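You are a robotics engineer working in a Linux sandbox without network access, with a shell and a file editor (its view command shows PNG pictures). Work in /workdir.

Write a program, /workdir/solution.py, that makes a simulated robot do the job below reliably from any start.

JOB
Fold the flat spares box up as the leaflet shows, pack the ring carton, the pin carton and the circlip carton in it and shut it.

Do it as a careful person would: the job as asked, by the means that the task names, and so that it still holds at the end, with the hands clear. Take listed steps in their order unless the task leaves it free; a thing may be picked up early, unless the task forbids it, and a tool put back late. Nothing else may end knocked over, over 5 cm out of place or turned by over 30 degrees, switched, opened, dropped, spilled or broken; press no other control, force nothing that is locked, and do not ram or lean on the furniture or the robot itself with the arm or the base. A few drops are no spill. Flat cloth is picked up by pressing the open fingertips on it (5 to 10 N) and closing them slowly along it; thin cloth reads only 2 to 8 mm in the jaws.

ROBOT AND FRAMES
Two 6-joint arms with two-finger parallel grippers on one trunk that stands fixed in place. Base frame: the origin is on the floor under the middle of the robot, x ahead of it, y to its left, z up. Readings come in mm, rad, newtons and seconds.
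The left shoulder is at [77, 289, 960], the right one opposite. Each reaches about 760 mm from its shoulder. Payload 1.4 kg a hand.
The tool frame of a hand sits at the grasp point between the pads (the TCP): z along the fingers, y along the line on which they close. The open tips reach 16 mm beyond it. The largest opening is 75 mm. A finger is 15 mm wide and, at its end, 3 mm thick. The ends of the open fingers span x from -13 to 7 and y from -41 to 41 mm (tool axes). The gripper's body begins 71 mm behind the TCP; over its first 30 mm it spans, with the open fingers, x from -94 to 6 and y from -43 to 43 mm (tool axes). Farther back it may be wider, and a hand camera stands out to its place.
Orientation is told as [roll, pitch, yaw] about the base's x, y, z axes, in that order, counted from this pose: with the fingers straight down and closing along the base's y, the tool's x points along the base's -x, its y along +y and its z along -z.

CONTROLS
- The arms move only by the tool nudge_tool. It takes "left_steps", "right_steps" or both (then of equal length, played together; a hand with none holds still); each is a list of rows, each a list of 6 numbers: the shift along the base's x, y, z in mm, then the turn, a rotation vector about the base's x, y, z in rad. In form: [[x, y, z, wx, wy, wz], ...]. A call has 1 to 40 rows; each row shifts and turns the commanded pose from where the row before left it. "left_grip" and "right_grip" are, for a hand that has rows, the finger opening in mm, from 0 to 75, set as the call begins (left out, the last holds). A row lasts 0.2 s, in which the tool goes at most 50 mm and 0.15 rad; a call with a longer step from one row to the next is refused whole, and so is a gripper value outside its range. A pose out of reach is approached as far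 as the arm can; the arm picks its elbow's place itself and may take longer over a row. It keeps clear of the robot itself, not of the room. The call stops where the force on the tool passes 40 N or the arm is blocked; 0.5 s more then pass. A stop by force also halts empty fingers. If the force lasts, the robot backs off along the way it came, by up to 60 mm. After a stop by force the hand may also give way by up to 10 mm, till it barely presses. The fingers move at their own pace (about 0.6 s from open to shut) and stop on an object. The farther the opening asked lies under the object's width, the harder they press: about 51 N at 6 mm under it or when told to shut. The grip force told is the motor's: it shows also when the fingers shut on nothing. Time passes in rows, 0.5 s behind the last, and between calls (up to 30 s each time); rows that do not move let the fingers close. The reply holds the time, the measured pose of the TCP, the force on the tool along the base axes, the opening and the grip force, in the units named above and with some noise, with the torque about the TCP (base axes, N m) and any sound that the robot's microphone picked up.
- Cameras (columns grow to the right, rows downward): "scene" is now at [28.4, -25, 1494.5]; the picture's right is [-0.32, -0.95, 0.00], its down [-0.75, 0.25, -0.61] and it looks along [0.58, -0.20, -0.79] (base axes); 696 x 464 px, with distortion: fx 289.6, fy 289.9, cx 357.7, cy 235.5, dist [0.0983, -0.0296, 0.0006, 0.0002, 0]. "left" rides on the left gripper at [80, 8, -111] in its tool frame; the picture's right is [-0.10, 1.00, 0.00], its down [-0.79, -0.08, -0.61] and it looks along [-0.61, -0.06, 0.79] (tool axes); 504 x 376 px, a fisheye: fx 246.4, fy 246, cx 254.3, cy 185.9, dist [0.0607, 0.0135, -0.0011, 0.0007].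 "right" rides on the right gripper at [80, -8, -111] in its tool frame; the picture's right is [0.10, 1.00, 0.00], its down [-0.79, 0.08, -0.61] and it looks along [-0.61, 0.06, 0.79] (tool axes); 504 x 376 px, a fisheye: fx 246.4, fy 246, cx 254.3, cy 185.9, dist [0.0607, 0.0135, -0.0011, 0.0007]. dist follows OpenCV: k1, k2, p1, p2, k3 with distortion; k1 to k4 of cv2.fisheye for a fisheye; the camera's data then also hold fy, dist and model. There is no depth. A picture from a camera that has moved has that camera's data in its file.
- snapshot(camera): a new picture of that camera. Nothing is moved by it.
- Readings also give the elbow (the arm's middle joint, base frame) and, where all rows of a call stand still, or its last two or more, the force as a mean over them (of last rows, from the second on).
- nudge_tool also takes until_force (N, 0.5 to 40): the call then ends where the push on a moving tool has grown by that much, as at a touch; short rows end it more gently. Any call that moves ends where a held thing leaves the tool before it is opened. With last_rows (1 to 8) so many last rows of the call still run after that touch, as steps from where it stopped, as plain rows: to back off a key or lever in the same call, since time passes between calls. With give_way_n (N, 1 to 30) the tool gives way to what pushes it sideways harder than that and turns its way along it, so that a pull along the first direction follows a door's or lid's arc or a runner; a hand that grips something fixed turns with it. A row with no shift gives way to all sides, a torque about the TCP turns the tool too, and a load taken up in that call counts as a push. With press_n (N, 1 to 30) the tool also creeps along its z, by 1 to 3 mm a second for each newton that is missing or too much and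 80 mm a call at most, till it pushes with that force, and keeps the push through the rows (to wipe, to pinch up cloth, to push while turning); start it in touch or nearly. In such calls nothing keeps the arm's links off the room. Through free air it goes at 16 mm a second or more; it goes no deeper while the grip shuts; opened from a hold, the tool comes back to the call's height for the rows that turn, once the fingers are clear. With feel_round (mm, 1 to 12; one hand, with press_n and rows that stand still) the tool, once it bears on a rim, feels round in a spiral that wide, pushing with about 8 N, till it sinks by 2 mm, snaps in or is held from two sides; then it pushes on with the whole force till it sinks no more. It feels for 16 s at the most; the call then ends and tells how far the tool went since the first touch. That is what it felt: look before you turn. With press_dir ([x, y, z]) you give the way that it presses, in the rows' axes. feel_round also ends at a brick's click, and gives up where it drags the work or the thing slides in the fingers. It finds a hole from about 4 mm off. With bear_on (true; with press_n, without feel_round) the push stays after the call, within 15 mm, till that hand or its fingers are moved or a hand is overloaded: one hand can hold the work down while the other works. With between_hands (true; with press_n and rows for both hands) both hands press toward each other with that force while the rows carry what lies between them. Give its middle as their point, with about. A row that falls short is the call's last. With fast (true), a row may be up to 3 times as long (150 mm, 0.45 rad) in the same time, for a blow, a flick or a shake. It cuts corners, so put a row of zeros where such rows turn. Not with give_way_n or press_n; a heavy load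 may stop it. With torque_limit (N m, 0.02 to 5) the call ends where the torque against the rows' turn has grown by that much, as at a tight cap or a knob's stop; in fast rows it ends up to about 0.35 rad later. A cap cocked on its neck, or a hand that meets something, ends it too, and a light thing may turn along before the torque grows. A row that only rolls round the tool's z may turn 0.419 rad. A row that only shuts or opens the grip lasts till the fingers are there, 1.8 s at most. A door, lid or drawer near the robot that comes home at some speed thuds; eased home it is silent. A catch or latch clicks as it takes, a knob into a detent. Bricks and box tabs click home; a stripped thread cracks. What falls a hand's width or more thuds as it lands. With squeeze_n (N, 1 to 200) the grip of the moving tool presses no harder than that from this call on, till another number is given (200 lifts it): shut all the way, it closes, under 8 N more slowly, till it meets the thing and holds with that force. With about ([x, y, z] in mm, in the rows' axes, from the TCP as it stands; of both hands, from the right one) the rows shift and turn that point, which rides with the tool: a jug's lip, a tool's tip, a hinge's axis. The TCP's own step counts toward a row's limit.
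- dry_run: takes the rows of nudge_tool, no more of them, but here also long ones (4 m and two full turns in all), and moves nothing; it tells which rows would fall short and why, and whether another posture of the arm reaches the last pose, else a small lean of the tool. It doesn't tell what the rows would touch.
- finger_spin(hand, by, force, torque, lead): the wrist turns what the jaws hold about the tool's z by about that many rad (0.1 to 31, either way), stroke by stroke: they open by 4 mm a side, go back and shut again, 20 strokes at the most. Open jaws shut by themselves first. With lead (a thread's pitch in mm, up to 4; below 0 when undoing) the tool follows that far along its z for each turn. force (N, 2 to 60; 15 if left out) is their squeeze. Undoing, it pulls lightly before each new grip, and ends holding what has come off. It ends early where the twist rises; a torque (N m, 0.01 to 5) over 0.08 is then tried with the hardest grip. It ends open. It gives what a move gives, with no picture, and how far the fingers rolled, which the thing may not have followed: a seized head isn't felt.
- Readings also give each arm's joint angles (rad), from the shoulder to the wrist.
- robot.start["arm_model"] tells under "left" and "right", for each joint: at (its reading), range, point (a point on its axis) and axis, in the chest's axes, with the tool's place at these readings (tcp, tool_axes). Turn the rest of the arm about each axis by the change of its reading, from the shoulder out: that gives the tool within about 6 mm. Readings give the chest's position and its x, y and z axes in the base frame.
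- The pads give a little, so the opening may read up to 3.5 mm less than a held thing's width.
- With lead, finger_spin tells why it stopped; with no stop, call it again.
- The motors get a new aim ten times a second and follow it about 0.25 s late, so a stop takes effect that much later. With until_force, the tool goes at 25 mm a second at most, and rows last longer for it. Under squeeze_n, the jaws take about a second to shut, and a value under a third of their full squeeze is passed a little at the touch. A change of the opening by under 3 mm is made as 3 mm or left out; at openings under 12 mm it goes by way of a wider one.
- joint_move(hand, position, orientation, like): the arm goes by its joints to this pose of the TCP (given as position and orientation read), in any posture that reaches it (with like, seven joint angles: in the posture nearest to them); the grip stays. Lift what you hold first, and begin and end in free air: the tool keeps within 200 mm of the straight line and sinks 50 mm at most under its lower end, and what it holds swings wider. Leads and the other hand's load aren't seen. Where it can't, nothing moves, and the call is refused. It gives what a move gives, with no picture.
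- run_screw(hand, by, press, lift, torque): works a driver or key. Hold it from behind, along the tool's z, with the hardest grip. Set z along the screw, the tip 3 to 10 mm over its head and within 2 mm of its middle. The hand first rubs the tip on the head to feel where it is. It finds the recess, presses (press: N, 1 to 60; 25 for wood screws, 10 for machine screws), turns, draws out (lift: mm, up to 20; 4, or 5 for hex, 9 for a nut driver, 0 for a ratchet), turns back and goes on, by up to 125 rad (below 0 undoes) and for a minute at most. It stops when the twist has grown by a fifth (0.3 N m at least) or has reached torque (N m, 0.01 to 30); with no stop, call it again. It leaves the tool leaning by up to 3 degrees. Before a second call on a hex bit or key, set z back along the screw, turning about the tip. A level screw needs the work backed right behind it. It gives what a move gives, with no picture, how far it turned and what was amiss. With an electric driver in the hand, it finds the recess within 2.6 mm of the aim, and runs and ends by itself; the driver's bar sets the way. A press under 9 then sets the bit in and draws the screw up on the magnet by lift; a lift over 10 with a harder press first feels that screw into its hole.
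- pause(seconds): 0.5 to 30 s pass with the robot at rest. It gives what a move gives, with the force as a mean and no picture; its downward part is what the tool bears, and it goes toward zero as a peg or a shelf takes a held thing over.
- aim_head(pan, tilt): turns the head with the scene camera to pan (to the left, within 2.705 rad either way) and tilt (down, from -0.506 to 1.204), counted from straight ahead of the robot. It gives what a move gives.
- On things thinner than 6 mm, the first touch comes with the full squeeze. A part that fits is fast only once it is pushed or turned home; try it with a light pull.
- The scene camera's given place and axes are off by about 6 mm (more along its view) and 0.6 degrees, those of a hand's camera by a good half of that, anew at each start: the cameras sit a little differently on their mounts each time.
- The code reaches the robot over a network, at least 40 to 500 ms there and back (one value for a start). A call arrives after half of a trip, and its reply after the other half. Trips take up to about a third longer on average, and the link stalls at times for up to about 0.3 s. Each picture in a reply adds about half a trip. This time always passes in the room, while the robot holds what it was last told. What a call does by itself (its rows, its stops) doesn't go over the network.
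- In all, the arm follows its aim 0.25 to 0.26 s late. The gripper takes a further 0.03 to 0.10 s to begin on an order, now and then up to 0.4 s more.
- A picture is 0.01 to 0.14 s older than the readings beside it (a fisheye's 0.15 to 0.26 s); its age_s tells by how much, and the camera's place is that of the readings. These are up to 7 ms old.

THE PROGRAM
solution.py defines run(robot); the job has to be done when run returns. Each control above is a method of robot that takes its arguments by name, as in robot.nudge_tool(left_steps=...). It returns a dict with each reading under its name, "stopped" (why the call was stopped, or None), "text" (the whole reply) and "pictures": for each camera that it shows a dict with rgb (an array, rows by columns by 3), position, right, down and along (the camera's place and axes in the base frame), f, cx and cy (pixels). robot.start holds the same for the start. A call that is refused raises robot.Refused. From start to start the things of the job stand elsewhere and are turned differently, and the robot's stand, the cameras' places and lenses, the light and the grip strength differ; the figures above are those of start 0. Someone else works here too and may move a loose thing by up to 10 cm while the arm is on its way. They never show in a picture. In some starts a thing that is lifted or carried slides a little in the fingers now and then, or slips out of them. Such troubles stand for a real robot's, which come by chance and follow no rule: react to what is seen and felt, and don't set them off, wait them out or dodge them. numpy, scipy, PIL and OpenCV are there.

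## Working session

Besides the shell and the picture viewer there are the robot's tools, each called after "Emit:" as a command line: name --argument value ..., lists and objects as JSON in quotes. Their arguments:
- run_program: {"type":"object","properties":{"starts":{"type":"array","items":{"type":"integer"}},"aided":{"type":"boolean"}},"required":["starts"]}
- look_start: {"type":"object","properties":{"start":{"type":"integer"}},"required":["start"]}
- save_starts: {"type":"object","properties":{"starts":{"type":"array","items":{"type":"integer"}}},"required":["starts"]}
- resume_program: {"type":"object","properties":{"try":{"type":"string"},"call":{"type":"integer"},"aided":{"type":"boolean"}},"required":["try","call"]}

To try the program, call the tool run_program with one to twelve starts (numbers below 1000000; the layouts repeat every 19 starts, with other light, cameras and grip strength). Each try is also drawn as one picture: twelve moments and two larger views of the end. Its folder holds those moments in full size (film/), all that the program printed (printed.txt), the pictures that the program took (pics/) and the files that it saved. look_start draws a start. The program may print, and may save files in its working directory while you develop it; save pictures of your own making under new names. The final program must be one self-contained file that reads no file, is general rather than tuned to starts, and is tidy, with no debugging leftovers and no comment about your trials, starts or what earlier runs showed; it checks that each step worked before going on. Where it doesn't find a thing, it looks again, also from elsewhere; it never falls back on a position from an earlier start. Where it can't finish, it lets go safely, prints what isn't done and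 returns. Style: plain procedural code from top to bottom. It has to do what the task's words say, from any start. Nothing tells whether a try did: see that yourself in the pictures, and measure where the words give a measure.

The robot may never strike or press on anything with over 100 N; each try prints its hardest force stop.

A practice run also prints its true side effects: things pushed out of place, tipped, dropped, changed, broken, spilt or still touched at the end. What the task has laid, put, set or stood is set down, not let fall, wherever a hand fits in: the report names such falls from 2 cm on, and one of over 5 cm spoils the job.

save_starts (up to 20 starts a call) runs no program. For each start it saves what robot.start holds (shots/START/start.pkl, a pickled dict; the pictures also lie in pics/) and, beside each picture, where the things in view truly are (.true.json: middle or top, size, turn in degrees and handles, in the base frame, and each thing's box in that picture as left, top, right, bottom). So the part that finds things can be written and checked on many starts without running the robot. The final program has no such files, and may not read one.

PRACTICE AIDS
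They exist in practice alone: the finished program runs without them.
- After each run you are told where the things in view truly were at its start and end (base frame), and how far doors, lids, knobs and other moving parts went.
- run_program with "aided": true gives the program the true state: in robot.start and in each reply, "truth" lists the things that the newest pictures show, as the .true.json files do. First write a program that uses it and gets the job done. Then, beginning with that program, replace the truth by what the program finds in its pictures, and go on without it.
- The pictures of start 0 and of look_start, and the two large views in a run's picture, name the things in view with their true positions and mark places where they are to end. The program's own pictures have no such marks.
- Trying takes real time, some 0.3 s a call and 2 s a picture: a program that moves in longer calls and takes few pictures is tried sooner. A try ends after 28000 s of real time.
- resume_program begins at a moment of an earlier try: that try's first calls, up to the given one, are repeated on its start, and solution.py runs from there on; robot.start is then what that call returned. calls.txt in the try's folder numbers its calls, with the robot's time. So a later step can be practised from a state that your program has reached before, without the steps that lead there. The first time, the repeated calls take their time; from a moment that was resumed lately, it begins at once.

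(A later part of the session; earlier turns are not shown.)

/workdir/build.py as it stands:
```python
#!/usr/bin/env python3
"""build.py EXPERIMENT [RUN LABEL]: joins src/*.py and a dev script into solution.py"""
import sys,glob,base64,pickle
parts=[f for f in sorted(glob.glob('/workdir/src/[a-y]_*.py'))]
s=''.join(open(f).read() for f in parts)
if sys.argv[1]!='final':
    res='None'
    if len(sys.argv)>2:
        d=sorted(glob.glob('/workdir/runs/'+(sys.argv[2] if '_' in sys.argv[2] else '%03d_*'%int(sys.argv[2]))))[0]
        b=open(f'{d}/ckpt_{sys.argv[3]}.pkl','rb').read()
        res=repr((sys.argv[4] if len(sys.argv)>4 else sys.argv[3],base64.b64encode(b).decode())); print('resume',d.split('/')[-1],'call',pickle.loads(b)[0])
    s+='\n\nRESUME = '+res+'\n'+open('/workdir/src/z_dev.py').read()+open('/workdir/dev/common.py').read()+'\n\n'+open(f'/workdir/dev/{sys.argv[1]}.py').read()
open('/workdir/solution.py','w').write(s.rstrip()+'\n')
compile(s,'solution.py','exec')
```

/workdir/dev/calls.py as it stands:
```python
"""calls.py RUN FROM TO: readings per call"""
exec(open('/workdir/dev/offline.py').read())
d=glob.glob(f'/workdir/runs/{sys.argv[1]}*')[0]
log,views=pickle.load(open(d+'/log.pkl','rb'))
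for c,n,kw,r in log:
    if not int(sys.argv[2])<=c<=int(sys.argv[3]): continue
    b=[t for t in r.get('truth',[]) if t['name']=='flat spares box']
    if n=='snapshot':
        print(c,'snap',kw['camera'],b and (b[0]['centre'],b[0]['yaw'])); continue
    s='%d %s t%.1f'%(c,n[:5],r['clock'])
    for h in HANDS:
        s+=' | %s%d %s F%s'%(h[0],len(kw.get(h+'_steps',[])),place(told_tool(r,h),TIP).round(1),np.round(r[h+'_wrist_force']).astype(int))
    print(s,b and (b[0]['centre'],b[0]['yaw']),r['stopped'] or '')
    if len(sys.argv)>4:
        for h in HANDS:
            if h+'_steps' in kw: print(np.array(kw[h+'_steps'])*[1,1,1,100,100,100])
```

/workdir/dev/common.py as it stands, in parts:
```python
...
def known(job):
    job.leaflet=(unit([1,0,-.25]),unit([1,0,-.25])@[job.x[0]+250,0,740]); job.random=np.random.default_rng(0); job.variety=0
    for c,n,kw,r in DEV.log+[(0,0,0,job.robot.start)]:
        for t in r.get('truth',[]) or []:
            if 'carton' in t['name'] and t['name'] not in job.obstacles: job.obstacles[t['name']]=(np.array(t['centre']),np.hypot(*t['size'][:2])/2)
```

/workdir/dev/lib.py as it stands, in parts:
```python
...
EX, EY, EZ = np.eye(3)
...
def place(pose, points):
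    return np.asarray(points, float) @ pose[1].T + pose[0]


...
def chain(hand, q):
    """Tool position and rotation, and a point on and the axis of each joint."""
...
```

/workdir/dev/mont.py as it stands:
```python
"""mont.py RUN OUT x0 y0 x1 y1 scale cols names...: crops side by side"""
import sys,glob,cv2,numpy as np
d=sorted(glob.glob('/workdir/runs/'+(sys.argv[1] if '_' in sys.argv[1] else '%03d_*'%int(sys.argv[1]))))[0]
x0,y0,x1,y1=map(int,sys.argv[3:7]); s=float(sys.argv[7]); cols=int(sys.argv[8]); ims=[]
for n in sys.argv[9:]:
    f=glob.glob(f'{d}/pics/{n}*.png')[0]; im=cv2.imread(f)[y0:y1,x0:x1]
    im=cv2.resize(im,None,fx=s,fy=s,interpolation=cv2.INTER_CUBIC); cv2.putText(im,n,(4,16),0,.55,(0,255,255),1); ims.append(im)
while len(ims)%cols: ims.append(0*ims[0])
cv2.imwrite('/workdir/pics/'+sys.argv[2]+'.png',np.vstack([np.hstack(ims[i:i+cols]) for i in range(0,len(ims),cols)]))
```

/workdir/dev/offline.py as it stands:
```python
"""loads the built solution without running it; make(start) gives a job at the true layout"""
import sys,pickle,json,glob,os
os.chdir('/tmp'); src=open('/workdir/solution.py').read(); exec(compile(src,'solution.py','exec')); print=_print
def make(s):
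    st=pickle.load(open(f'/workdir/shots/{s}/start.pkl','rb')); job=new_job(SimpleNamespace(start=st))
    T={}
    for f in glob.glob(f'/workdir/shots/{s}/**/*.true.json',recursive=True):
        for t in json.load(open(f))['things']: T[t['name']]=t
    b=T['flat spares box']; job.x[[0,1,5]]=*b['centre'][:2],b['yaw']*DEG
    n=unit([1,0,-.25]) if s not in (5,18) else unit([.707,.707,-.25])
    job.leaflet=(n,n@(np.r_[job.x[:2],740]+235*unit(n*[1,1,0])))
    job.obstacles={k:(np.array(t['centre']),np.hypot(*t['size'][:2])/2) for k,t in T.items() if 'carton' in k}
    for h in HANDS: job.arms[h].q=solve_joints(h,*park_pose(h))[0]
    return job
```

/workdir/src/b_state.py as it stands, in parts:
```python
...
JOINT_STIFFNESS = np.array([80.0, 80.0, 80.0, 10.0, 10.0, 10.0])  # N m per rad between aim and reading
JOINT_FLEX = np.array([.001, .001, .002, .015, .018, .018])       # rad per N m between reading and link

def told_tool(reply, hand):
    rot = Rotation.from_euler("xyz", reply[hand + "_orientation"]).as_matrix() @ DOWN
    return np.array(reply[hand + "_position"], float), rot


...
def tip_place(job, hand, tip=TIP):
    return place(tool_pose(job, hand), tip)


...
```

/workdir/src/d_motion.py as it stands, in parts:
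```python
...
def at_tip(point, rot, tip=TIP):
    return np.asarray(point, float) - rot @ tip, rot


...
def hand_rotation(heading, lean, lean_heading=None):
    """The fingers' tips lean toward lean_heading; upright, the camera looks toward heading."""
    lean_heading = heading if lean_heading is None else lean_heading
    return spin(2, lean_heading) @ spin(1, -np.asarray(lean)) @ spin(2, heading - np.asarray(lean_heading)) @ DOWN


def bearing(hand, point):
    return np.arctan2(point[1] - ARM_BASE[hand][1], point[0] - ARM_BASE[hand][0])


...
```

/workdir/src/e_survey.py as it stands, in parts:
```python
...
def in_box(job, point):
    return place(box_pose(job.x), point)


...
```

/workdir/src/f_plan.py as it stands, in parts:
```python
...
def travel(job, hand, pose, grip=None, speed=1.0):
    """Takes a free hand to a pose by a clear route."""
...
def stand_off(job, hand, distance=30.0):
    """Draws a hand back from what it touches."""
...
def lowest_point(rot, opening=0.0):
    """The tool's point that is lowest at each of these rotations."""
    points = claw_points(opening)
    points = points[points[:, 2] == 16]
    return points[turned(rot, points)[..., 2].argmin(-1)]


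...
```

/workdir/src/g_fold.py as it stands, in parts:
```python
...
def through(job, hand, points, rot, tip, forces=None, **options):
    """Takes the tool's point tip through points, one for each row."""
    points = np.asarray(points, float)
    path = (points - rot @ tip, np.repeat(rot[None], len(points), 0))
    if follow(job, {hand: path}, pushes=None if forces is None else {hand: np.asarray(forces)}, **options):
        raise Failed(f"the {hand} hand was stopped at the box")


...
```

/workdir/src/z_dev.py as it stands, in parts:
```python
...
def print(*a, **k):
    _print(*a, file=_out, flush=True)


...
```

Emit:
resume_program --try "028_start2" --call 21 --aided true

```text
start 2: the program ran to its end; ended at 84 s after 30 calls; force stops 0; side effects: kit box is still touched; picture: runs/029_start2/film.png
truly, at the start (base frame, mm): flat spares box middle [437.0, 122.0, 741.0], turned 14.0 degrees; ring carton middle [409.0, -154.0, 749.0], turned -121.0 degrees; flat spares box inside top [437.0, 124.0, 743.0], turned 14.0 degrees; pin carton middle [487.0, -105.0, 750.0], turned 123.0 degrees; circlip carton middle [289.0, -77.0, 749.0], turned 168.0 degrees; flat spares box left back ear middle [297.0, 184.0, 741.0], turned to 0.0 degrees (shut 90.0, open 0.0); flat spares box back wall middle [413.0, 215.0, 741.0], turned to -0.0 degrees (shut 90.0, open 0.0); flat spares box left side middle [320.0, 92.0, 741.0], turned to 0.0 degrees (shut 90.0, open 0.0); flat spares box left lid wing middle [283.0, 278.0, 741.0], turned to 0.0 degrees (shut 90.0, open 0.0); flat spares box lid middle [391.0, 302.0, 741.0], turned to -0.0 degrees (shut 90.0, open 0.0); flat spares box left front ear middle [344.0, -2.0, 741.0], turned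 to -0.0 degrees (shut 90.0, open 0.0); flat spares box front wall middle [461.0, 29.0, 741.0], turned to -0.0 degrees (shut 90.0, open 0.0); flat spares box inner wall middle [474.0, -23.0, 741.0], turned to -0.0 degrees (shut 90.0, open 0.0); flat spares box right back ear middle [530.0, 244.0, 741.0], turned to 0.0 degrees (shut 90.0, open 0.0); flat spares box wall top middle [468.0, 3.0, 741.0], turned to -0.0 degrees (shut 90.0, open 0.0); flat spares box right side middle [554.0, 152.0, 741.0], turned to 0.0 degrees (shut 90.0, open 0.0)
truly, at the end (base frame, mm): flat spares box middle [437.0, 122.0, 741.0], turned 14.0 degrees; ring carton middle [409.0, -154.0, 749.0], turned -121.0 degrees; flat spares box inside top [437.0, 124.0, 743.0], turned 14.0 degrees; pin carton middle [487.0, -105.0, 750.0], turned 123.0 degrees; circlip carton middle [289.0, -77.0, 749.0], turned 168.0 degrees; flat spares box back wall middle [414.0, 215.0, 741.0], turned to 0.0 degrees (shut 90.0, open 0.0); flat spares box left side middle [320.0, 92.0, 741.0], turned to -0.0 degrees (shut 90.0, open 0.0); flat spares box right side middle [554.0, 152.0, 741.0], turned to 0.0 degrees (shut 90.0, open 0.0); flat spares box front wall middle [461.0, 29.0, 742.0], turned to 0.0 degrees (shut 90.0, open 0.0); flat spares box right back ear middle [530.0, 244.0, 742.0], turned to 0.0 degrees (shut 90.0, open 0.0); flat spares box left front ear middle [345.0, -2.0, 741.0], turned to -0.0 degrees (shut 90.0, open 0.0); flat spares box left back ear middle [297.0, 184.0, 741.0], turned to 0.0 degrees (shut 90.0, open 0.0); flat spares box wall top middle [468.0, 3.0, 742.0], turned to -0.0 degrees (shut 90.0, open 0.0); flat spares box right front ear middle [578.0, 57.0, 742.0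], turned to -0.0 degrees (shut 90.0, open 0.0); flat spares box inner wall middle [475.0, -24.0, 742.0], turned to -0.0 degrees (shut 90.0, open 0.0); flat spares box lid middle [391.0, 302.0, 742.0], turned to -0.0 degrees (shut 90.0, open 0.0)
truly, parts that move: flat spares box left back ear turns from 90 (shut) to 0 (open) degrees: 0 at the start, 0 to 0 on the way, 0 at the end; flat spares box back wall turns from 90 (shut) to 0 (open) degrees: -0 at the start, -0 to -0 on the way, 0 at the end; flat spares box left side turns from 90 (shut) to 0 (open) degrees: 0 at the start, 0 to 9.8 on the way, -0 at the end; flat spares box left lid wing turns from 90 (shut) to 0 (open) degrees: 0 at the start, 0 to 0 on the way, 0 at the end; flat spares box lid turns from 90 (shut) to 0 (open) degrees: -0 at the start, -0 to -0 on the way, -0 at the end; flat spares box left front ear turns from 90 (shut) to 0 (open) degrees: -0 at the start, -0 to -0 on the way, -0 at the end; flat spares box front wall turns from 90 (shut) to 0 (open) degrees: -0 at the start, -0 to -0 on the way, 0 at the end; flat spares box inner wall turns from 90 (shut) to 0 (open) degrees: -0 at the start, -0 to -0 on the way, -0 at the end
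```

```bash
cd /workdir; ./p; ls runs/029*/pics | grep png | tr '\n' ' '
```

```text
== 029_start2
--- sides at call 21, clock 49
   plan right cost 0.59 total 1.29 at [-144.6    0. ] z [  7.  59. -81.] x [  5. -81. -59.] hold [32.  0.] [-31. -37. -88.]
  25 r 0.96/132 box 442 115 740.5 y13.4 (437 122 y14) 
  27 land true 0.0 out 13.6 up 0.8 side 5.7 lag [  8.  53.  20. -15. -21.   9.] F [1.4 9.7] [437.0, 122.0, 741.0, 14.0, 0]
  29 T1 N5 true 0.0 out 11.7 up 0.8 side 7.0 lag [ -2.  57.  -2. -28. -30.  15.] F [ 8.2 11.5] [437.0, 122.0, 741.0, 14.0, 0]
  31 T2 N5 true 0.0 out 12.1 up 0.6 side 7.6 lag [ -5.  56.  -7. -57. -61.  24.] F [ 9.  10.8] [437.0, 122.0, 741.0, 14.0, 0]
  33 T3 N5 true 0.0 out 12.7 up 1.1 side 7.9 lag [-11.  58. -19. -76. -84.  31.] F [12.5 11.7] [437.0, 122.0, 741.0, 14.0, 0]
  35 T5 N5 true 0.0 out 13.7 up 0.8 side 8.8 lag [ -13.   51.  -21. -125. -110.   42.] F [13.6 12. ] [437.0, 122.0, 741.0, 14.0, 0]
  37 T6.7 N5 true 0.0 out 15.2 up 0.7 side 9.7 lag [ -19.   48.  -30. -160. -134.   51.] F [14.5 11.6] [437.0, 122.0, 741.0, 14.0, 0]
  39 T6.7 N3 true 0.0 out 15.8 up 0.0 side 10.9 lag [ -18.   36.  -38. -181. -123.   50.] F [13.4  9.1] [437.0, 122.0, 741.0, 14.0, 0]
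  41 want 0 true 0.5 out 1.0 up 1.6 side 10.0 lag [ -15.  -39.   -9. -114.  -78.   38.] F [-3.4 -3.1] [437.0, 122.0, 741.0, 14.0, 0]
  43 want 2 true 1.9 out -0.7 up 3.0 side 9.5 lag [-15. -40. -13. -74. -50.  12.] F [-1.5 -4.7] [437.0, 122.0, 741.0, 14.0, 0]
  45 want 5 true 3.7 out -0.9 up 4.6 side 9.7 lag [-15. -44. -16. -74. -49.  13.] F [ 0.4 -6.1] [437.0, 122.0, 741.0, 14.0, 0]
  47 want 9 true 7.5 out -0.9 up 7.3 side 10.4 lag [-15. -47. -40. -83. -49.  13.] F [ 6.1 -6.6] [437.0, 122.0, 741.0, 14.0, 0]
  49 want 14 true 9.8 out -0.5 up 9.6 side 10.9 lag [-17. -50. -52. -85. -50.  15.] F [ 6.9 -7.3] [437.0, 122.0, 741.0, 14.0, 0]
  51 want 20 true -0.0 out -48.8 up 46.6 side -3.4 lag [ -1. -14. -13.  -4. -18.   9.] F [ 0.9 -2.5] [437.0, 122.0, 741.0, 14.0, 0]
--- end at call 51, clock 84
034_right.png 036_right.png 038_right.png 040_right.png 043_right.png 045_right.png 047_right.png 050_right.png 052_right.png 054_right.png 056_right.png 059_right.png 061_right.png 063_right.png 
```

```bash
cd /workdir; python3 dev/mont.py 29 m1 130 90 380 230 2 3 036 040 047 050 052 061; python3 dev/calls.py 029 26 42 | grep -v snap | cut -d'|' -f1,3
```

```text
26 nudge t66.5 | r5 [312.5  98.8 754.7] F[-1 -4 10] ([437.0, 122.0, 741.0], 14.0) 
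28 nudge t67.9 | r2 [315.8  97.  753.9] F[-6 -8 12] ([437.0, 122.0, 741.0], 14.0) 
30 nudge t69.4 | r2 [316.9  96.9 753.3] F[-7 -8 11] ([437.0, 122.0, 741.0], 14.0) 
32 nudge t70.8 | r2 [317.7  96.5 753.5] F[-11  -9  12] ([437.0, 122.0, 741.0], 14.0) 
34 nudge t72.2 | r2 [318.5  96.7 753.4] F[-12 -10  12] ([437.0, 122.0, 741.0], 14.0) 
36 nudge t73.7 | r2 [319.5  96.4 753.7] F[-12 -11  12] ([437.0, 122.0, 741.0], 14.0) 
38 nudge t75.1 | r2 [319.9  96.5 754. ] F[-12  -9   9] ([437.0, 122.0, 741.0], 14.0) 
40 nudge t76.5 | r2 [330.1  98.9 761.7] F[ 2  6 -3] ([437.0, 122.0, 741.0], 14.0) 
42 nudge t78.0 | r2 [329.7  99.  763.1] F[ 1  3 -5] ([437.0, 122.0, 741.0], 14.0) 
```

View /workdir/pics/m1.png

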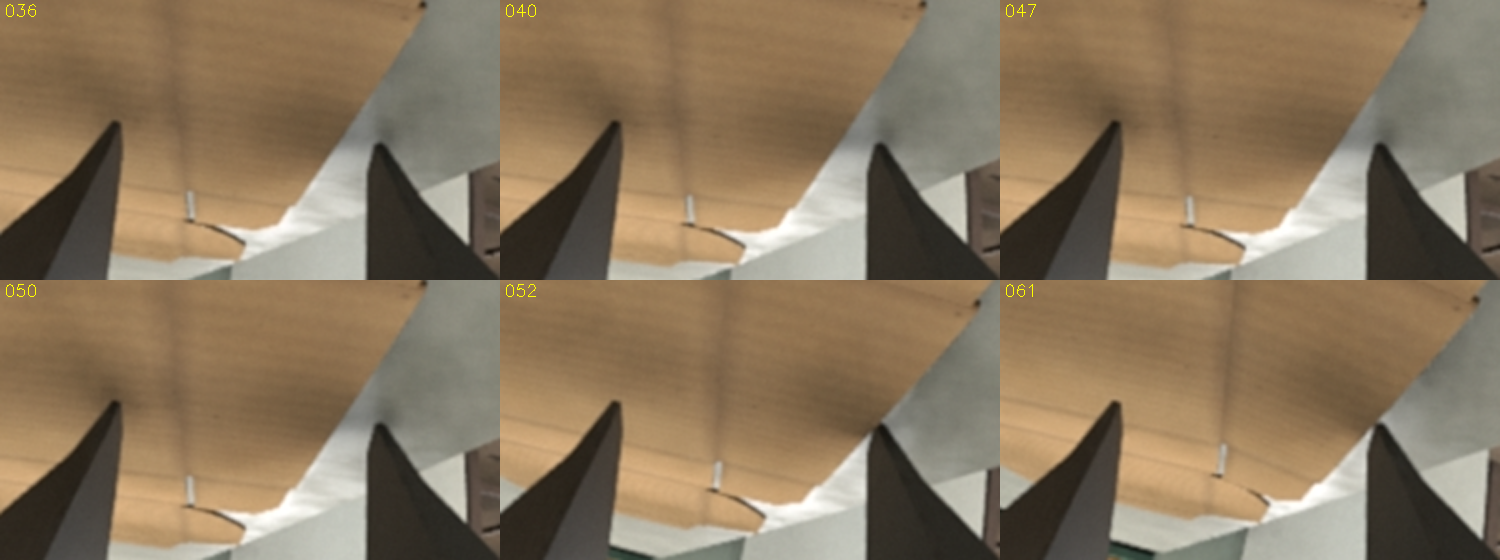

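```bash
cd /workdir; sed -i 's/^JOINT_FLEX = np.array(\[.001, .001, .002, .015, .018, .018\])  /JOINT_FLEX = np.array([.0006, .0006, .0012, .008, .009, .009])/' src/b_state.py; grep -n JOINT_FLEX src/b_state.py | head -1
cat > dev/x5.py <<'E'
def probe(job):
    known(job); hand='left'
    for spot,lean,side in (([-40,0,1.5],0,0),([64,0,1.5],.5,0),([0,0,1.5],.0,.45),([0,0,1.5],.0,-.45)):
        spot=np.array(spot); rot=hand_rotation(bearing(hand,in_box(job,spot)),lean); tip=lowest_point(rot)
        travel(job,hand,at_tip(in_box(job,spot)+22*EZ,rot,tip),0)
        p=in_box(job,spot); through(job,hand,[p+10*EZ,p,p-3*EZ],rot,tip,rest=1); p=tip_place(job,hand,tip); a=job.arms[hand]; raw0=place(told_tool(job.reply,hand),tip)
        d=np.array([side,0,-1.]); last=''
        for F in np.arange(8,34,3):
            aim=None
            try:
                through(job,hand,[p,p],rot,tip,np.outer([F-1.5,F],d),rest=1)
            except Failed:
                print('  stopped at',F,job.reply['stopped'],job.reply['left_wrist_force']); break
            print('  F %d lead %.0f mm lag %s read %s raw %s comp %s'%(F,np.linalg.norm(chain(hand,a.aim)[0]-chain(hand,a.q)[0]),((a.aim-a.q)*1000).round(),job.reply['left_wrist_force'],place(told_tool(job.reply,hand),tip)-raw0,tip_place(job,hand,tip)-p)) if F>=14 else 0
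        stand_off(job,hand)
DEV_STEPS=[('survey',survey),('sides',probe)]
E
./build.py x5 028_start2 sides
```

```text
17:JOINT_FLEX = np.array([.0006, .0006, .0012, .008, .009, .009])     # rad per N m between reading and link
resume 028_start2 call 21
```

Emit:
resume_program --try "028_start2" --call 21 --aided true

```text
start 2: the program ran to its end; ended at 117 s after 46 calls; force stops 0; side effects: none; picture: runs/030_start2/film.png
truly, at the start (base frame, mm): flat spares box middle [437.0, 122.0, 741.0], turned 14.0 degrees; ring carton middle [409.0, -154.0, 749.0], turned -121.0 degrees; flat spares box inside top [437.0, 124.0, 743.0], turned 14.0 degrees; pin carton middle [487.0, -105.0, 750.0], turned 123.0 degrees; circlip carton middle [289.0, -77.0, 749.0], turned 168.0 degrees; flat spares box left back ear middle [297.0, 184.0, 741.0], turned to 0.0 degrees (shut 90.0, open 0.0); flat spares box back wall middle [413.0, 215.0, 741.0], turned to -0.0 degrees (shut 90.0, open 0.0); flat spares box left side middle [320.0, 92.0, 741.0], turned to 0.0 degrees (shut 90.0, open 0.0); flat spares box left lid wing middle [283.0, 278.0, 741.0], turned to 0.0 degrees (shut 90.0, open 0.0); flat spares box lid middle [391.0, 302.0, 741.0], turned to -0.0 degrees (shut 90.0, open 0.0); flat spares box left front ear middle [344.0, -2.0, 741.0], turned to -0.0 degrees (shut 90.0, open 0.0); flat spares box front wall middle [461.0, 29.0, 741.0], turned to -0.0 degrees (shut 90.0, open 0.0); flat spares box inner wall middle [474.0, -23.0, 741.0], turned to -0.0 degrees (shut 90.0, open 0.0); flat spares box right back ear middle [530.0, 244.0, 741.0], turned to 0.0 degrees (shut 90.0, open 0.0); flat spares box wall top middle [468.0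, 3.0, 741.0], turned to -0.0 degrees (shut 90.0, open 0.0); flat spares box right side middle [554.0, 152.0, 741.0], turned to 0.0 degrees (shut 90.0, open 0.0)
truly, at the end (base frame, mm): flat spares box middle [442.0, 121.0, 742.0], turned 14.0 degrees; ring carton middle [409.0, -154.0, 749.0], turned -121.0 degrees; flat spares box inside top [441.0, 122.0, 743.0], turned 14.0 degrees; pin carton middle [487.0, -105.0, 750.0], turned 123.0 degrees; circlip carton middle [289.0, -77.0, 749.0], turned 168.0 degrees; flat spares box back wall middle [418.0, 214.0, 742.0], turned to -0.0 degrees (shut 90.0, open 0.0); flat spares box left side middle [325.0, 91.0, 742.0], turned to 0.0 degrees (shut 90.0, open 0.0); flat spares box front wall middle [466.0, 28.0, 742.0], turned to 0.0 degrees (shut 90.0, open 0.0); flat spares box left back ear middle [301.0, 183.0, 742.0], turned to 0.0 degrees (shut 90.0, open 0.0); flat spares box wall top middle [473.0, 2.0, 742.0], turned to 0.0 degrees (shut 90.0, open 0.0); flat spares box right side middle [559.0, 151.0, 742.0], turned to 0.0 degrees (shut 90.0, open 0.0); flat spares box left front ear middle [349.0, -4.0, 742.0], turned to 0.0 degrees (shut 90.0, open 0.0); flat spares box right back ear middle [535.0, 243.0, 742.0], turned to 0.0 degrees (shut 90.0, open 0.0); flat spares box inner wall middle [479.0, -25.0, 742.0], turned to 0.0 degrees (shut 90.0, open 0.0); flat spares box lid middle [395.0, 301.0, 741.0], turned to 0.0 degrees (shut 90.0, open 0.0); flat spares box right front ear middle [583.0, 57.0, 742.0], turned to 0.1 degrees (shut 90.0, open 0.0)
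truly, parts that move: flat spares box left back ear turns from 90 (shut) to 0 (open) degrees: 0 at the start, 0 to 0 on the way, 0 at the end; flat spares box back wall turns from 90 (shut) to 0 (open) degrees: -0 at the start, -0 to -0 on the way, -0 at the end; flat spares box left side turns from 90 (shut) to 0 (open) degrees: 0 at the start, 0 to 0 on the way, 0 at the end; flat spares box left lid wing turns from 90 (shut) to 0 (open) degrees: 0 at the start, 0 to 0 on the way, 0 at the end; flat spares box lid turns from 90 (shut) to 0 (open) degrees: -0 at the start, -0 to -0 on the way, 0 at the end; flat spares box left front ear turns from 90 (shut) to 0 (open) degrees: -0 at the start, -0 to -0 on the way, 0 at the end; flat spares box front wall turns from 90 (shut) to 0 (open) degrees: -0 at the start, -0 to -0 on the way, 0 at the end; flat spares box inner wall turns from 90 (shut) to 0 (open) degrees: -0 at the start, -0 to -0 on the way, 0 at the end
```

```bash
cd /workdir; ./p
```

```text
== 030_start2
--- sides at call 21, clock 49
  F 14 lead 41 mm lag [ -6.  89.  21. -86.   1.   9.] read [-4.4, 3.6, 16.6] raw [-0.5 -0.3 -0.6] comp [-0.6 -0.2  0.6]
  F 17 lead 50 mm lag [  -2.  104.   31. -132.   -3.    5.] read [0.0, 0.4, 21.0] raw [ 0.   0.2 -0.6] comp [-0.7  0.9  1.3]
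  F 20 lead 56 mm lag [  -5.  117.   34. -154.    6.   -5.] read [-4.1, 1.7, 25.0] raw [-0.4 -0.3 -0.6] comp [-1.5  0.3  1.6]
  F 23 lead 64 mm lag [   0.  130.   48. -176.   -8.    2.] read [-2.6, 1.9, 27.9] raw [-0.1  0.4 -0.8] comp [-0.8  1.2  1.9]
  F 26 lead 73 mm lag [  -5.  147.   58. -193.    0.   -1.] read [2.7, -0.7, 32.5] raw [-3.3  1.1 -1.9] comp [-4.   1.6  1.2]
  F 29 lead 72 mm lag [  -1.  148.   44. -218.   -7.   -8.] read [-5.7, 2.9, 32.6] raw [-1.6  1.5 -4.2] comp [-3.   2.7 -1.2]
  F 32 lead 68 mm lag [  -6.  134.   58. -217.   -1.  -13.] read [0.9, -0.7, 31.2] raw [-1.7  0.3 -1.3] comp [-3.   1.2  1.8]
  F 14 lead 88 mm lag [  3.  86.  63. 106.  14.   9.] read [1.8, -0.4, 16.9] raw [-2.3  1.4 -1.4] comp [ 1.8 -0.1  1.3]
  F 17 lead 109 mm lag [  1. 124.  63. 131.   1.  12.] read [-0.1, 0.1, 21.3] raw [-5.3  2.  -2.8] comp [-0.1  0.2  0.8]
  F 20 lead 115 mm lag [  1. 137.  62. 137.   8.   8.] read [-5.0, 2.2, 23.5] raw [-4.2  1.1 -2.1] comp [ 1.1 -1.   1.8]
  F 23 lead 128 mm lag [  6. 145.  82. 141.  -1.   4.] read [-0.6, -0.9, 25.1] raw [-7.9  3.2 -5.7] comp [-2.   1.3 -1.4]
  F 26 lead 139 mm lag [  1. 163.  77. 176.  -1.   2.] read [-3.8, 0.6, 28.0] raw [-9.4  3.7 -7.9] comp [-2.2  1.2 -3.3]
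  F 29 lead 143 mm lag [ -1. 145.  96. 189.  11.  10.] read [2.7, -0.7, 26.0] raw [-9.1  2.6 -6.4] comp [-2.  -0.2 -1.5]
   [44] stopped in row 3 (left hand): the arm was blocked (hand on something outside); the commanded pose is now the measured one
  stopped at 32 stopped in row 3 (left hand): the arm was blocked (hand on something outside); the commanded pose is now the measured one [2.3, -1.1, 4.4]
  F 14 lead 54 mm lag [  14.   80.   12. -215.   32.    1.] read [-8.8, 2.1, 16.9] raw [ 5.2 -0.7 -1.3] comp [ 2.7 -0.2  0.7]
  F 17 lead 65 mm lag [  19.   92.   19. -267.   44.   -2.] read [-9.4, 1.2, 20.4] raw [ 5.7 -0.7 -1.5] comp [ 2.2 -0.   0.9]
  F 20 lead 76 mm lag [  22.  104.   15. -320.   55.   -6.] read [-9.1, 0.1, 24.3] raw [ 6.2 -0.8 -1.4] comp [1.7 0.1 1.5]
  F 23 lead 87 mm lag [  25.  115.   15. -372.   65.  -10.] read [-10.8, 0.9, 27.1] raw [ 6.7 -0.9 -1.5] comp [1.3 0.2 1.7]
  F 26 lead 98 mm lag [  30.  125.   19. -427.   76.  -14.] read [-13.3, 0.0, 30.4] raw [ 7.5 -1.1 -1.6] comp [1.  0.2 2. ]
   [55] stopped in row 3 (left hand): the arm was blocked (hand on something outside); the commanded pose is now the measured one
  stopped at 29 stopped in row 3 (left hand): the arm was blocked (hand on something outside); the commanded pose is now the measured one [0.9, 0.0, 1.8]
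  F 14 lead 70 mm lag [ -5. 107.  68.  28. -35.  -1.] read [8.4, -2.4, 18.5] raw [-6.5  2.  -0.7] comp [-3.8  1.2  1.2]
  F 17 lead 76 mm lag [ -8. 124.  63.  32. -52.   2.] read [2.1, 2.2, 20.1] raw [-4.6  0.9 -0. ] comp [-1.6  0.3  2.2]
  F 20 lead 83 mm lag [-11. 119.  80.  62. -69.   5.] read [7.5, -0.5, 19.6] raw [-7.6  2.1 -0.7] comp [-3.5  1.4  1.5]
  F 23 lead 96 mm lag [-14. 153.  83.  50. -92.   7.] read [3.6, 1.4, 25.1] raw [-9.6  2.9 -3.7] comp [-5.   2.5 -1.1]
  F 26 lead 103 mm lag [ -17.  144.  100.   88. -101.   10.] read [13.9, -2.4, 25.2] raw [-8.9  2.3 -0.7] comp [-3.1  1.6  2.2]
   [66] stopped in row 3 (left hand): the arm was blocked (hand on something outside); the commanded pose is now the measured one
  stopped at 29 stopped in row 3 (left hand): the arm was blocked (hand on something outside); the commanded pose is now the measured one [4.0, -0.9, 2.5]
--- end at call 67, clock 117
```

```bash
cd /workdir && ls && wc -l src/*.py dev/*.py && cat build.py p
```

```text
build.py
dev
p
pics
runs
shots
solution.py
src
start0
   287 src/a_base.py
   178 src/b_state.py
   253 src/c_vision.py
   147 src/d_motion.py
    79 src/e_survey.py
   319 src/f_plan.py
   243 src/g_fold.py
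    98 src/z_dev.py
    16 dev/calls.py
    23 dev/common.py
    40 dev/errfit.py
    40 dev/exp1.py
    35 dev/exp2.py
    23 dev/exp3.py
    18 dev/fing.py
    61 dev/flatfit.py
    37 dev/geo.py
    32 dev/kin.py
    21 dev/lagfit.py
   936 dev/lib.py
     9 dev/mont.py
    14 dev/offline.py
    15 dev/rect.py
    16 dev/refine.py
     9 dev/scan.py
    41 dev/sil.py
    25 dev/stiff.py
    13 dev/top.py
    32 dev/x1.py
    37 dev/x2.py
    29 dev/x3.py
    23 dev/x4.py
    16 dev/x5.py
    44 dev/x6.py
    24 dev/x7.py
  3233 total
#!/usr/bin/env python3
"""build.py EXPERIMENT [RUN LABEL]: joins src/*.py and a dev script into solution.py"""
import sys,glob,base64,pickle
parts=[f for f in sorted(glob.glob('/workdir/src/[a-y]_*.py'))]
s=''.join(open(f).read() for f in parts)
if sys.argv[1]!='final':
    res='None'
    if len(sys.argv)>2:
        d=sorted(glob.glob('/workdir/runs/'+(sys.argv[2] if '_' in sys.argv[2] else '%03d_*'%int(sys.argv[2]))))[0]
        b=open(f'{d}/ckpt_{sys.argv[3]}.pkl','rb').read()
        res=repr((sys.argv[4] if len(sys.argv)>4 else sys.argv[3],base64.b64encode(b).decode())); print('resume',d.split('/')[-1],'call',pickle.loads(b)[0])
    s+='\n\nRESUME = '+res+'\n'+open('/workdir/src/z_dev.py').read()+open('/workdir/dev/common.py').read()+'\n\n'+open(f'/workdir/dev/{sys.argv[1]}.py').read()
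open('/workdir/solution.py','w').write(s.rstrip()+'\n')
compile(s,'solution.py','exec')
#!/bin/bash
n=${1:-$(ls /workdir/runs | tail -1 | cut -c1-3)}
for d in /workdir/runs/${n}*; do echo "== $(basename $d)"; grep -v '^$' $d/out.txt | grep -E "${3:-.}" | cut -c1-${2:-230}; done
```

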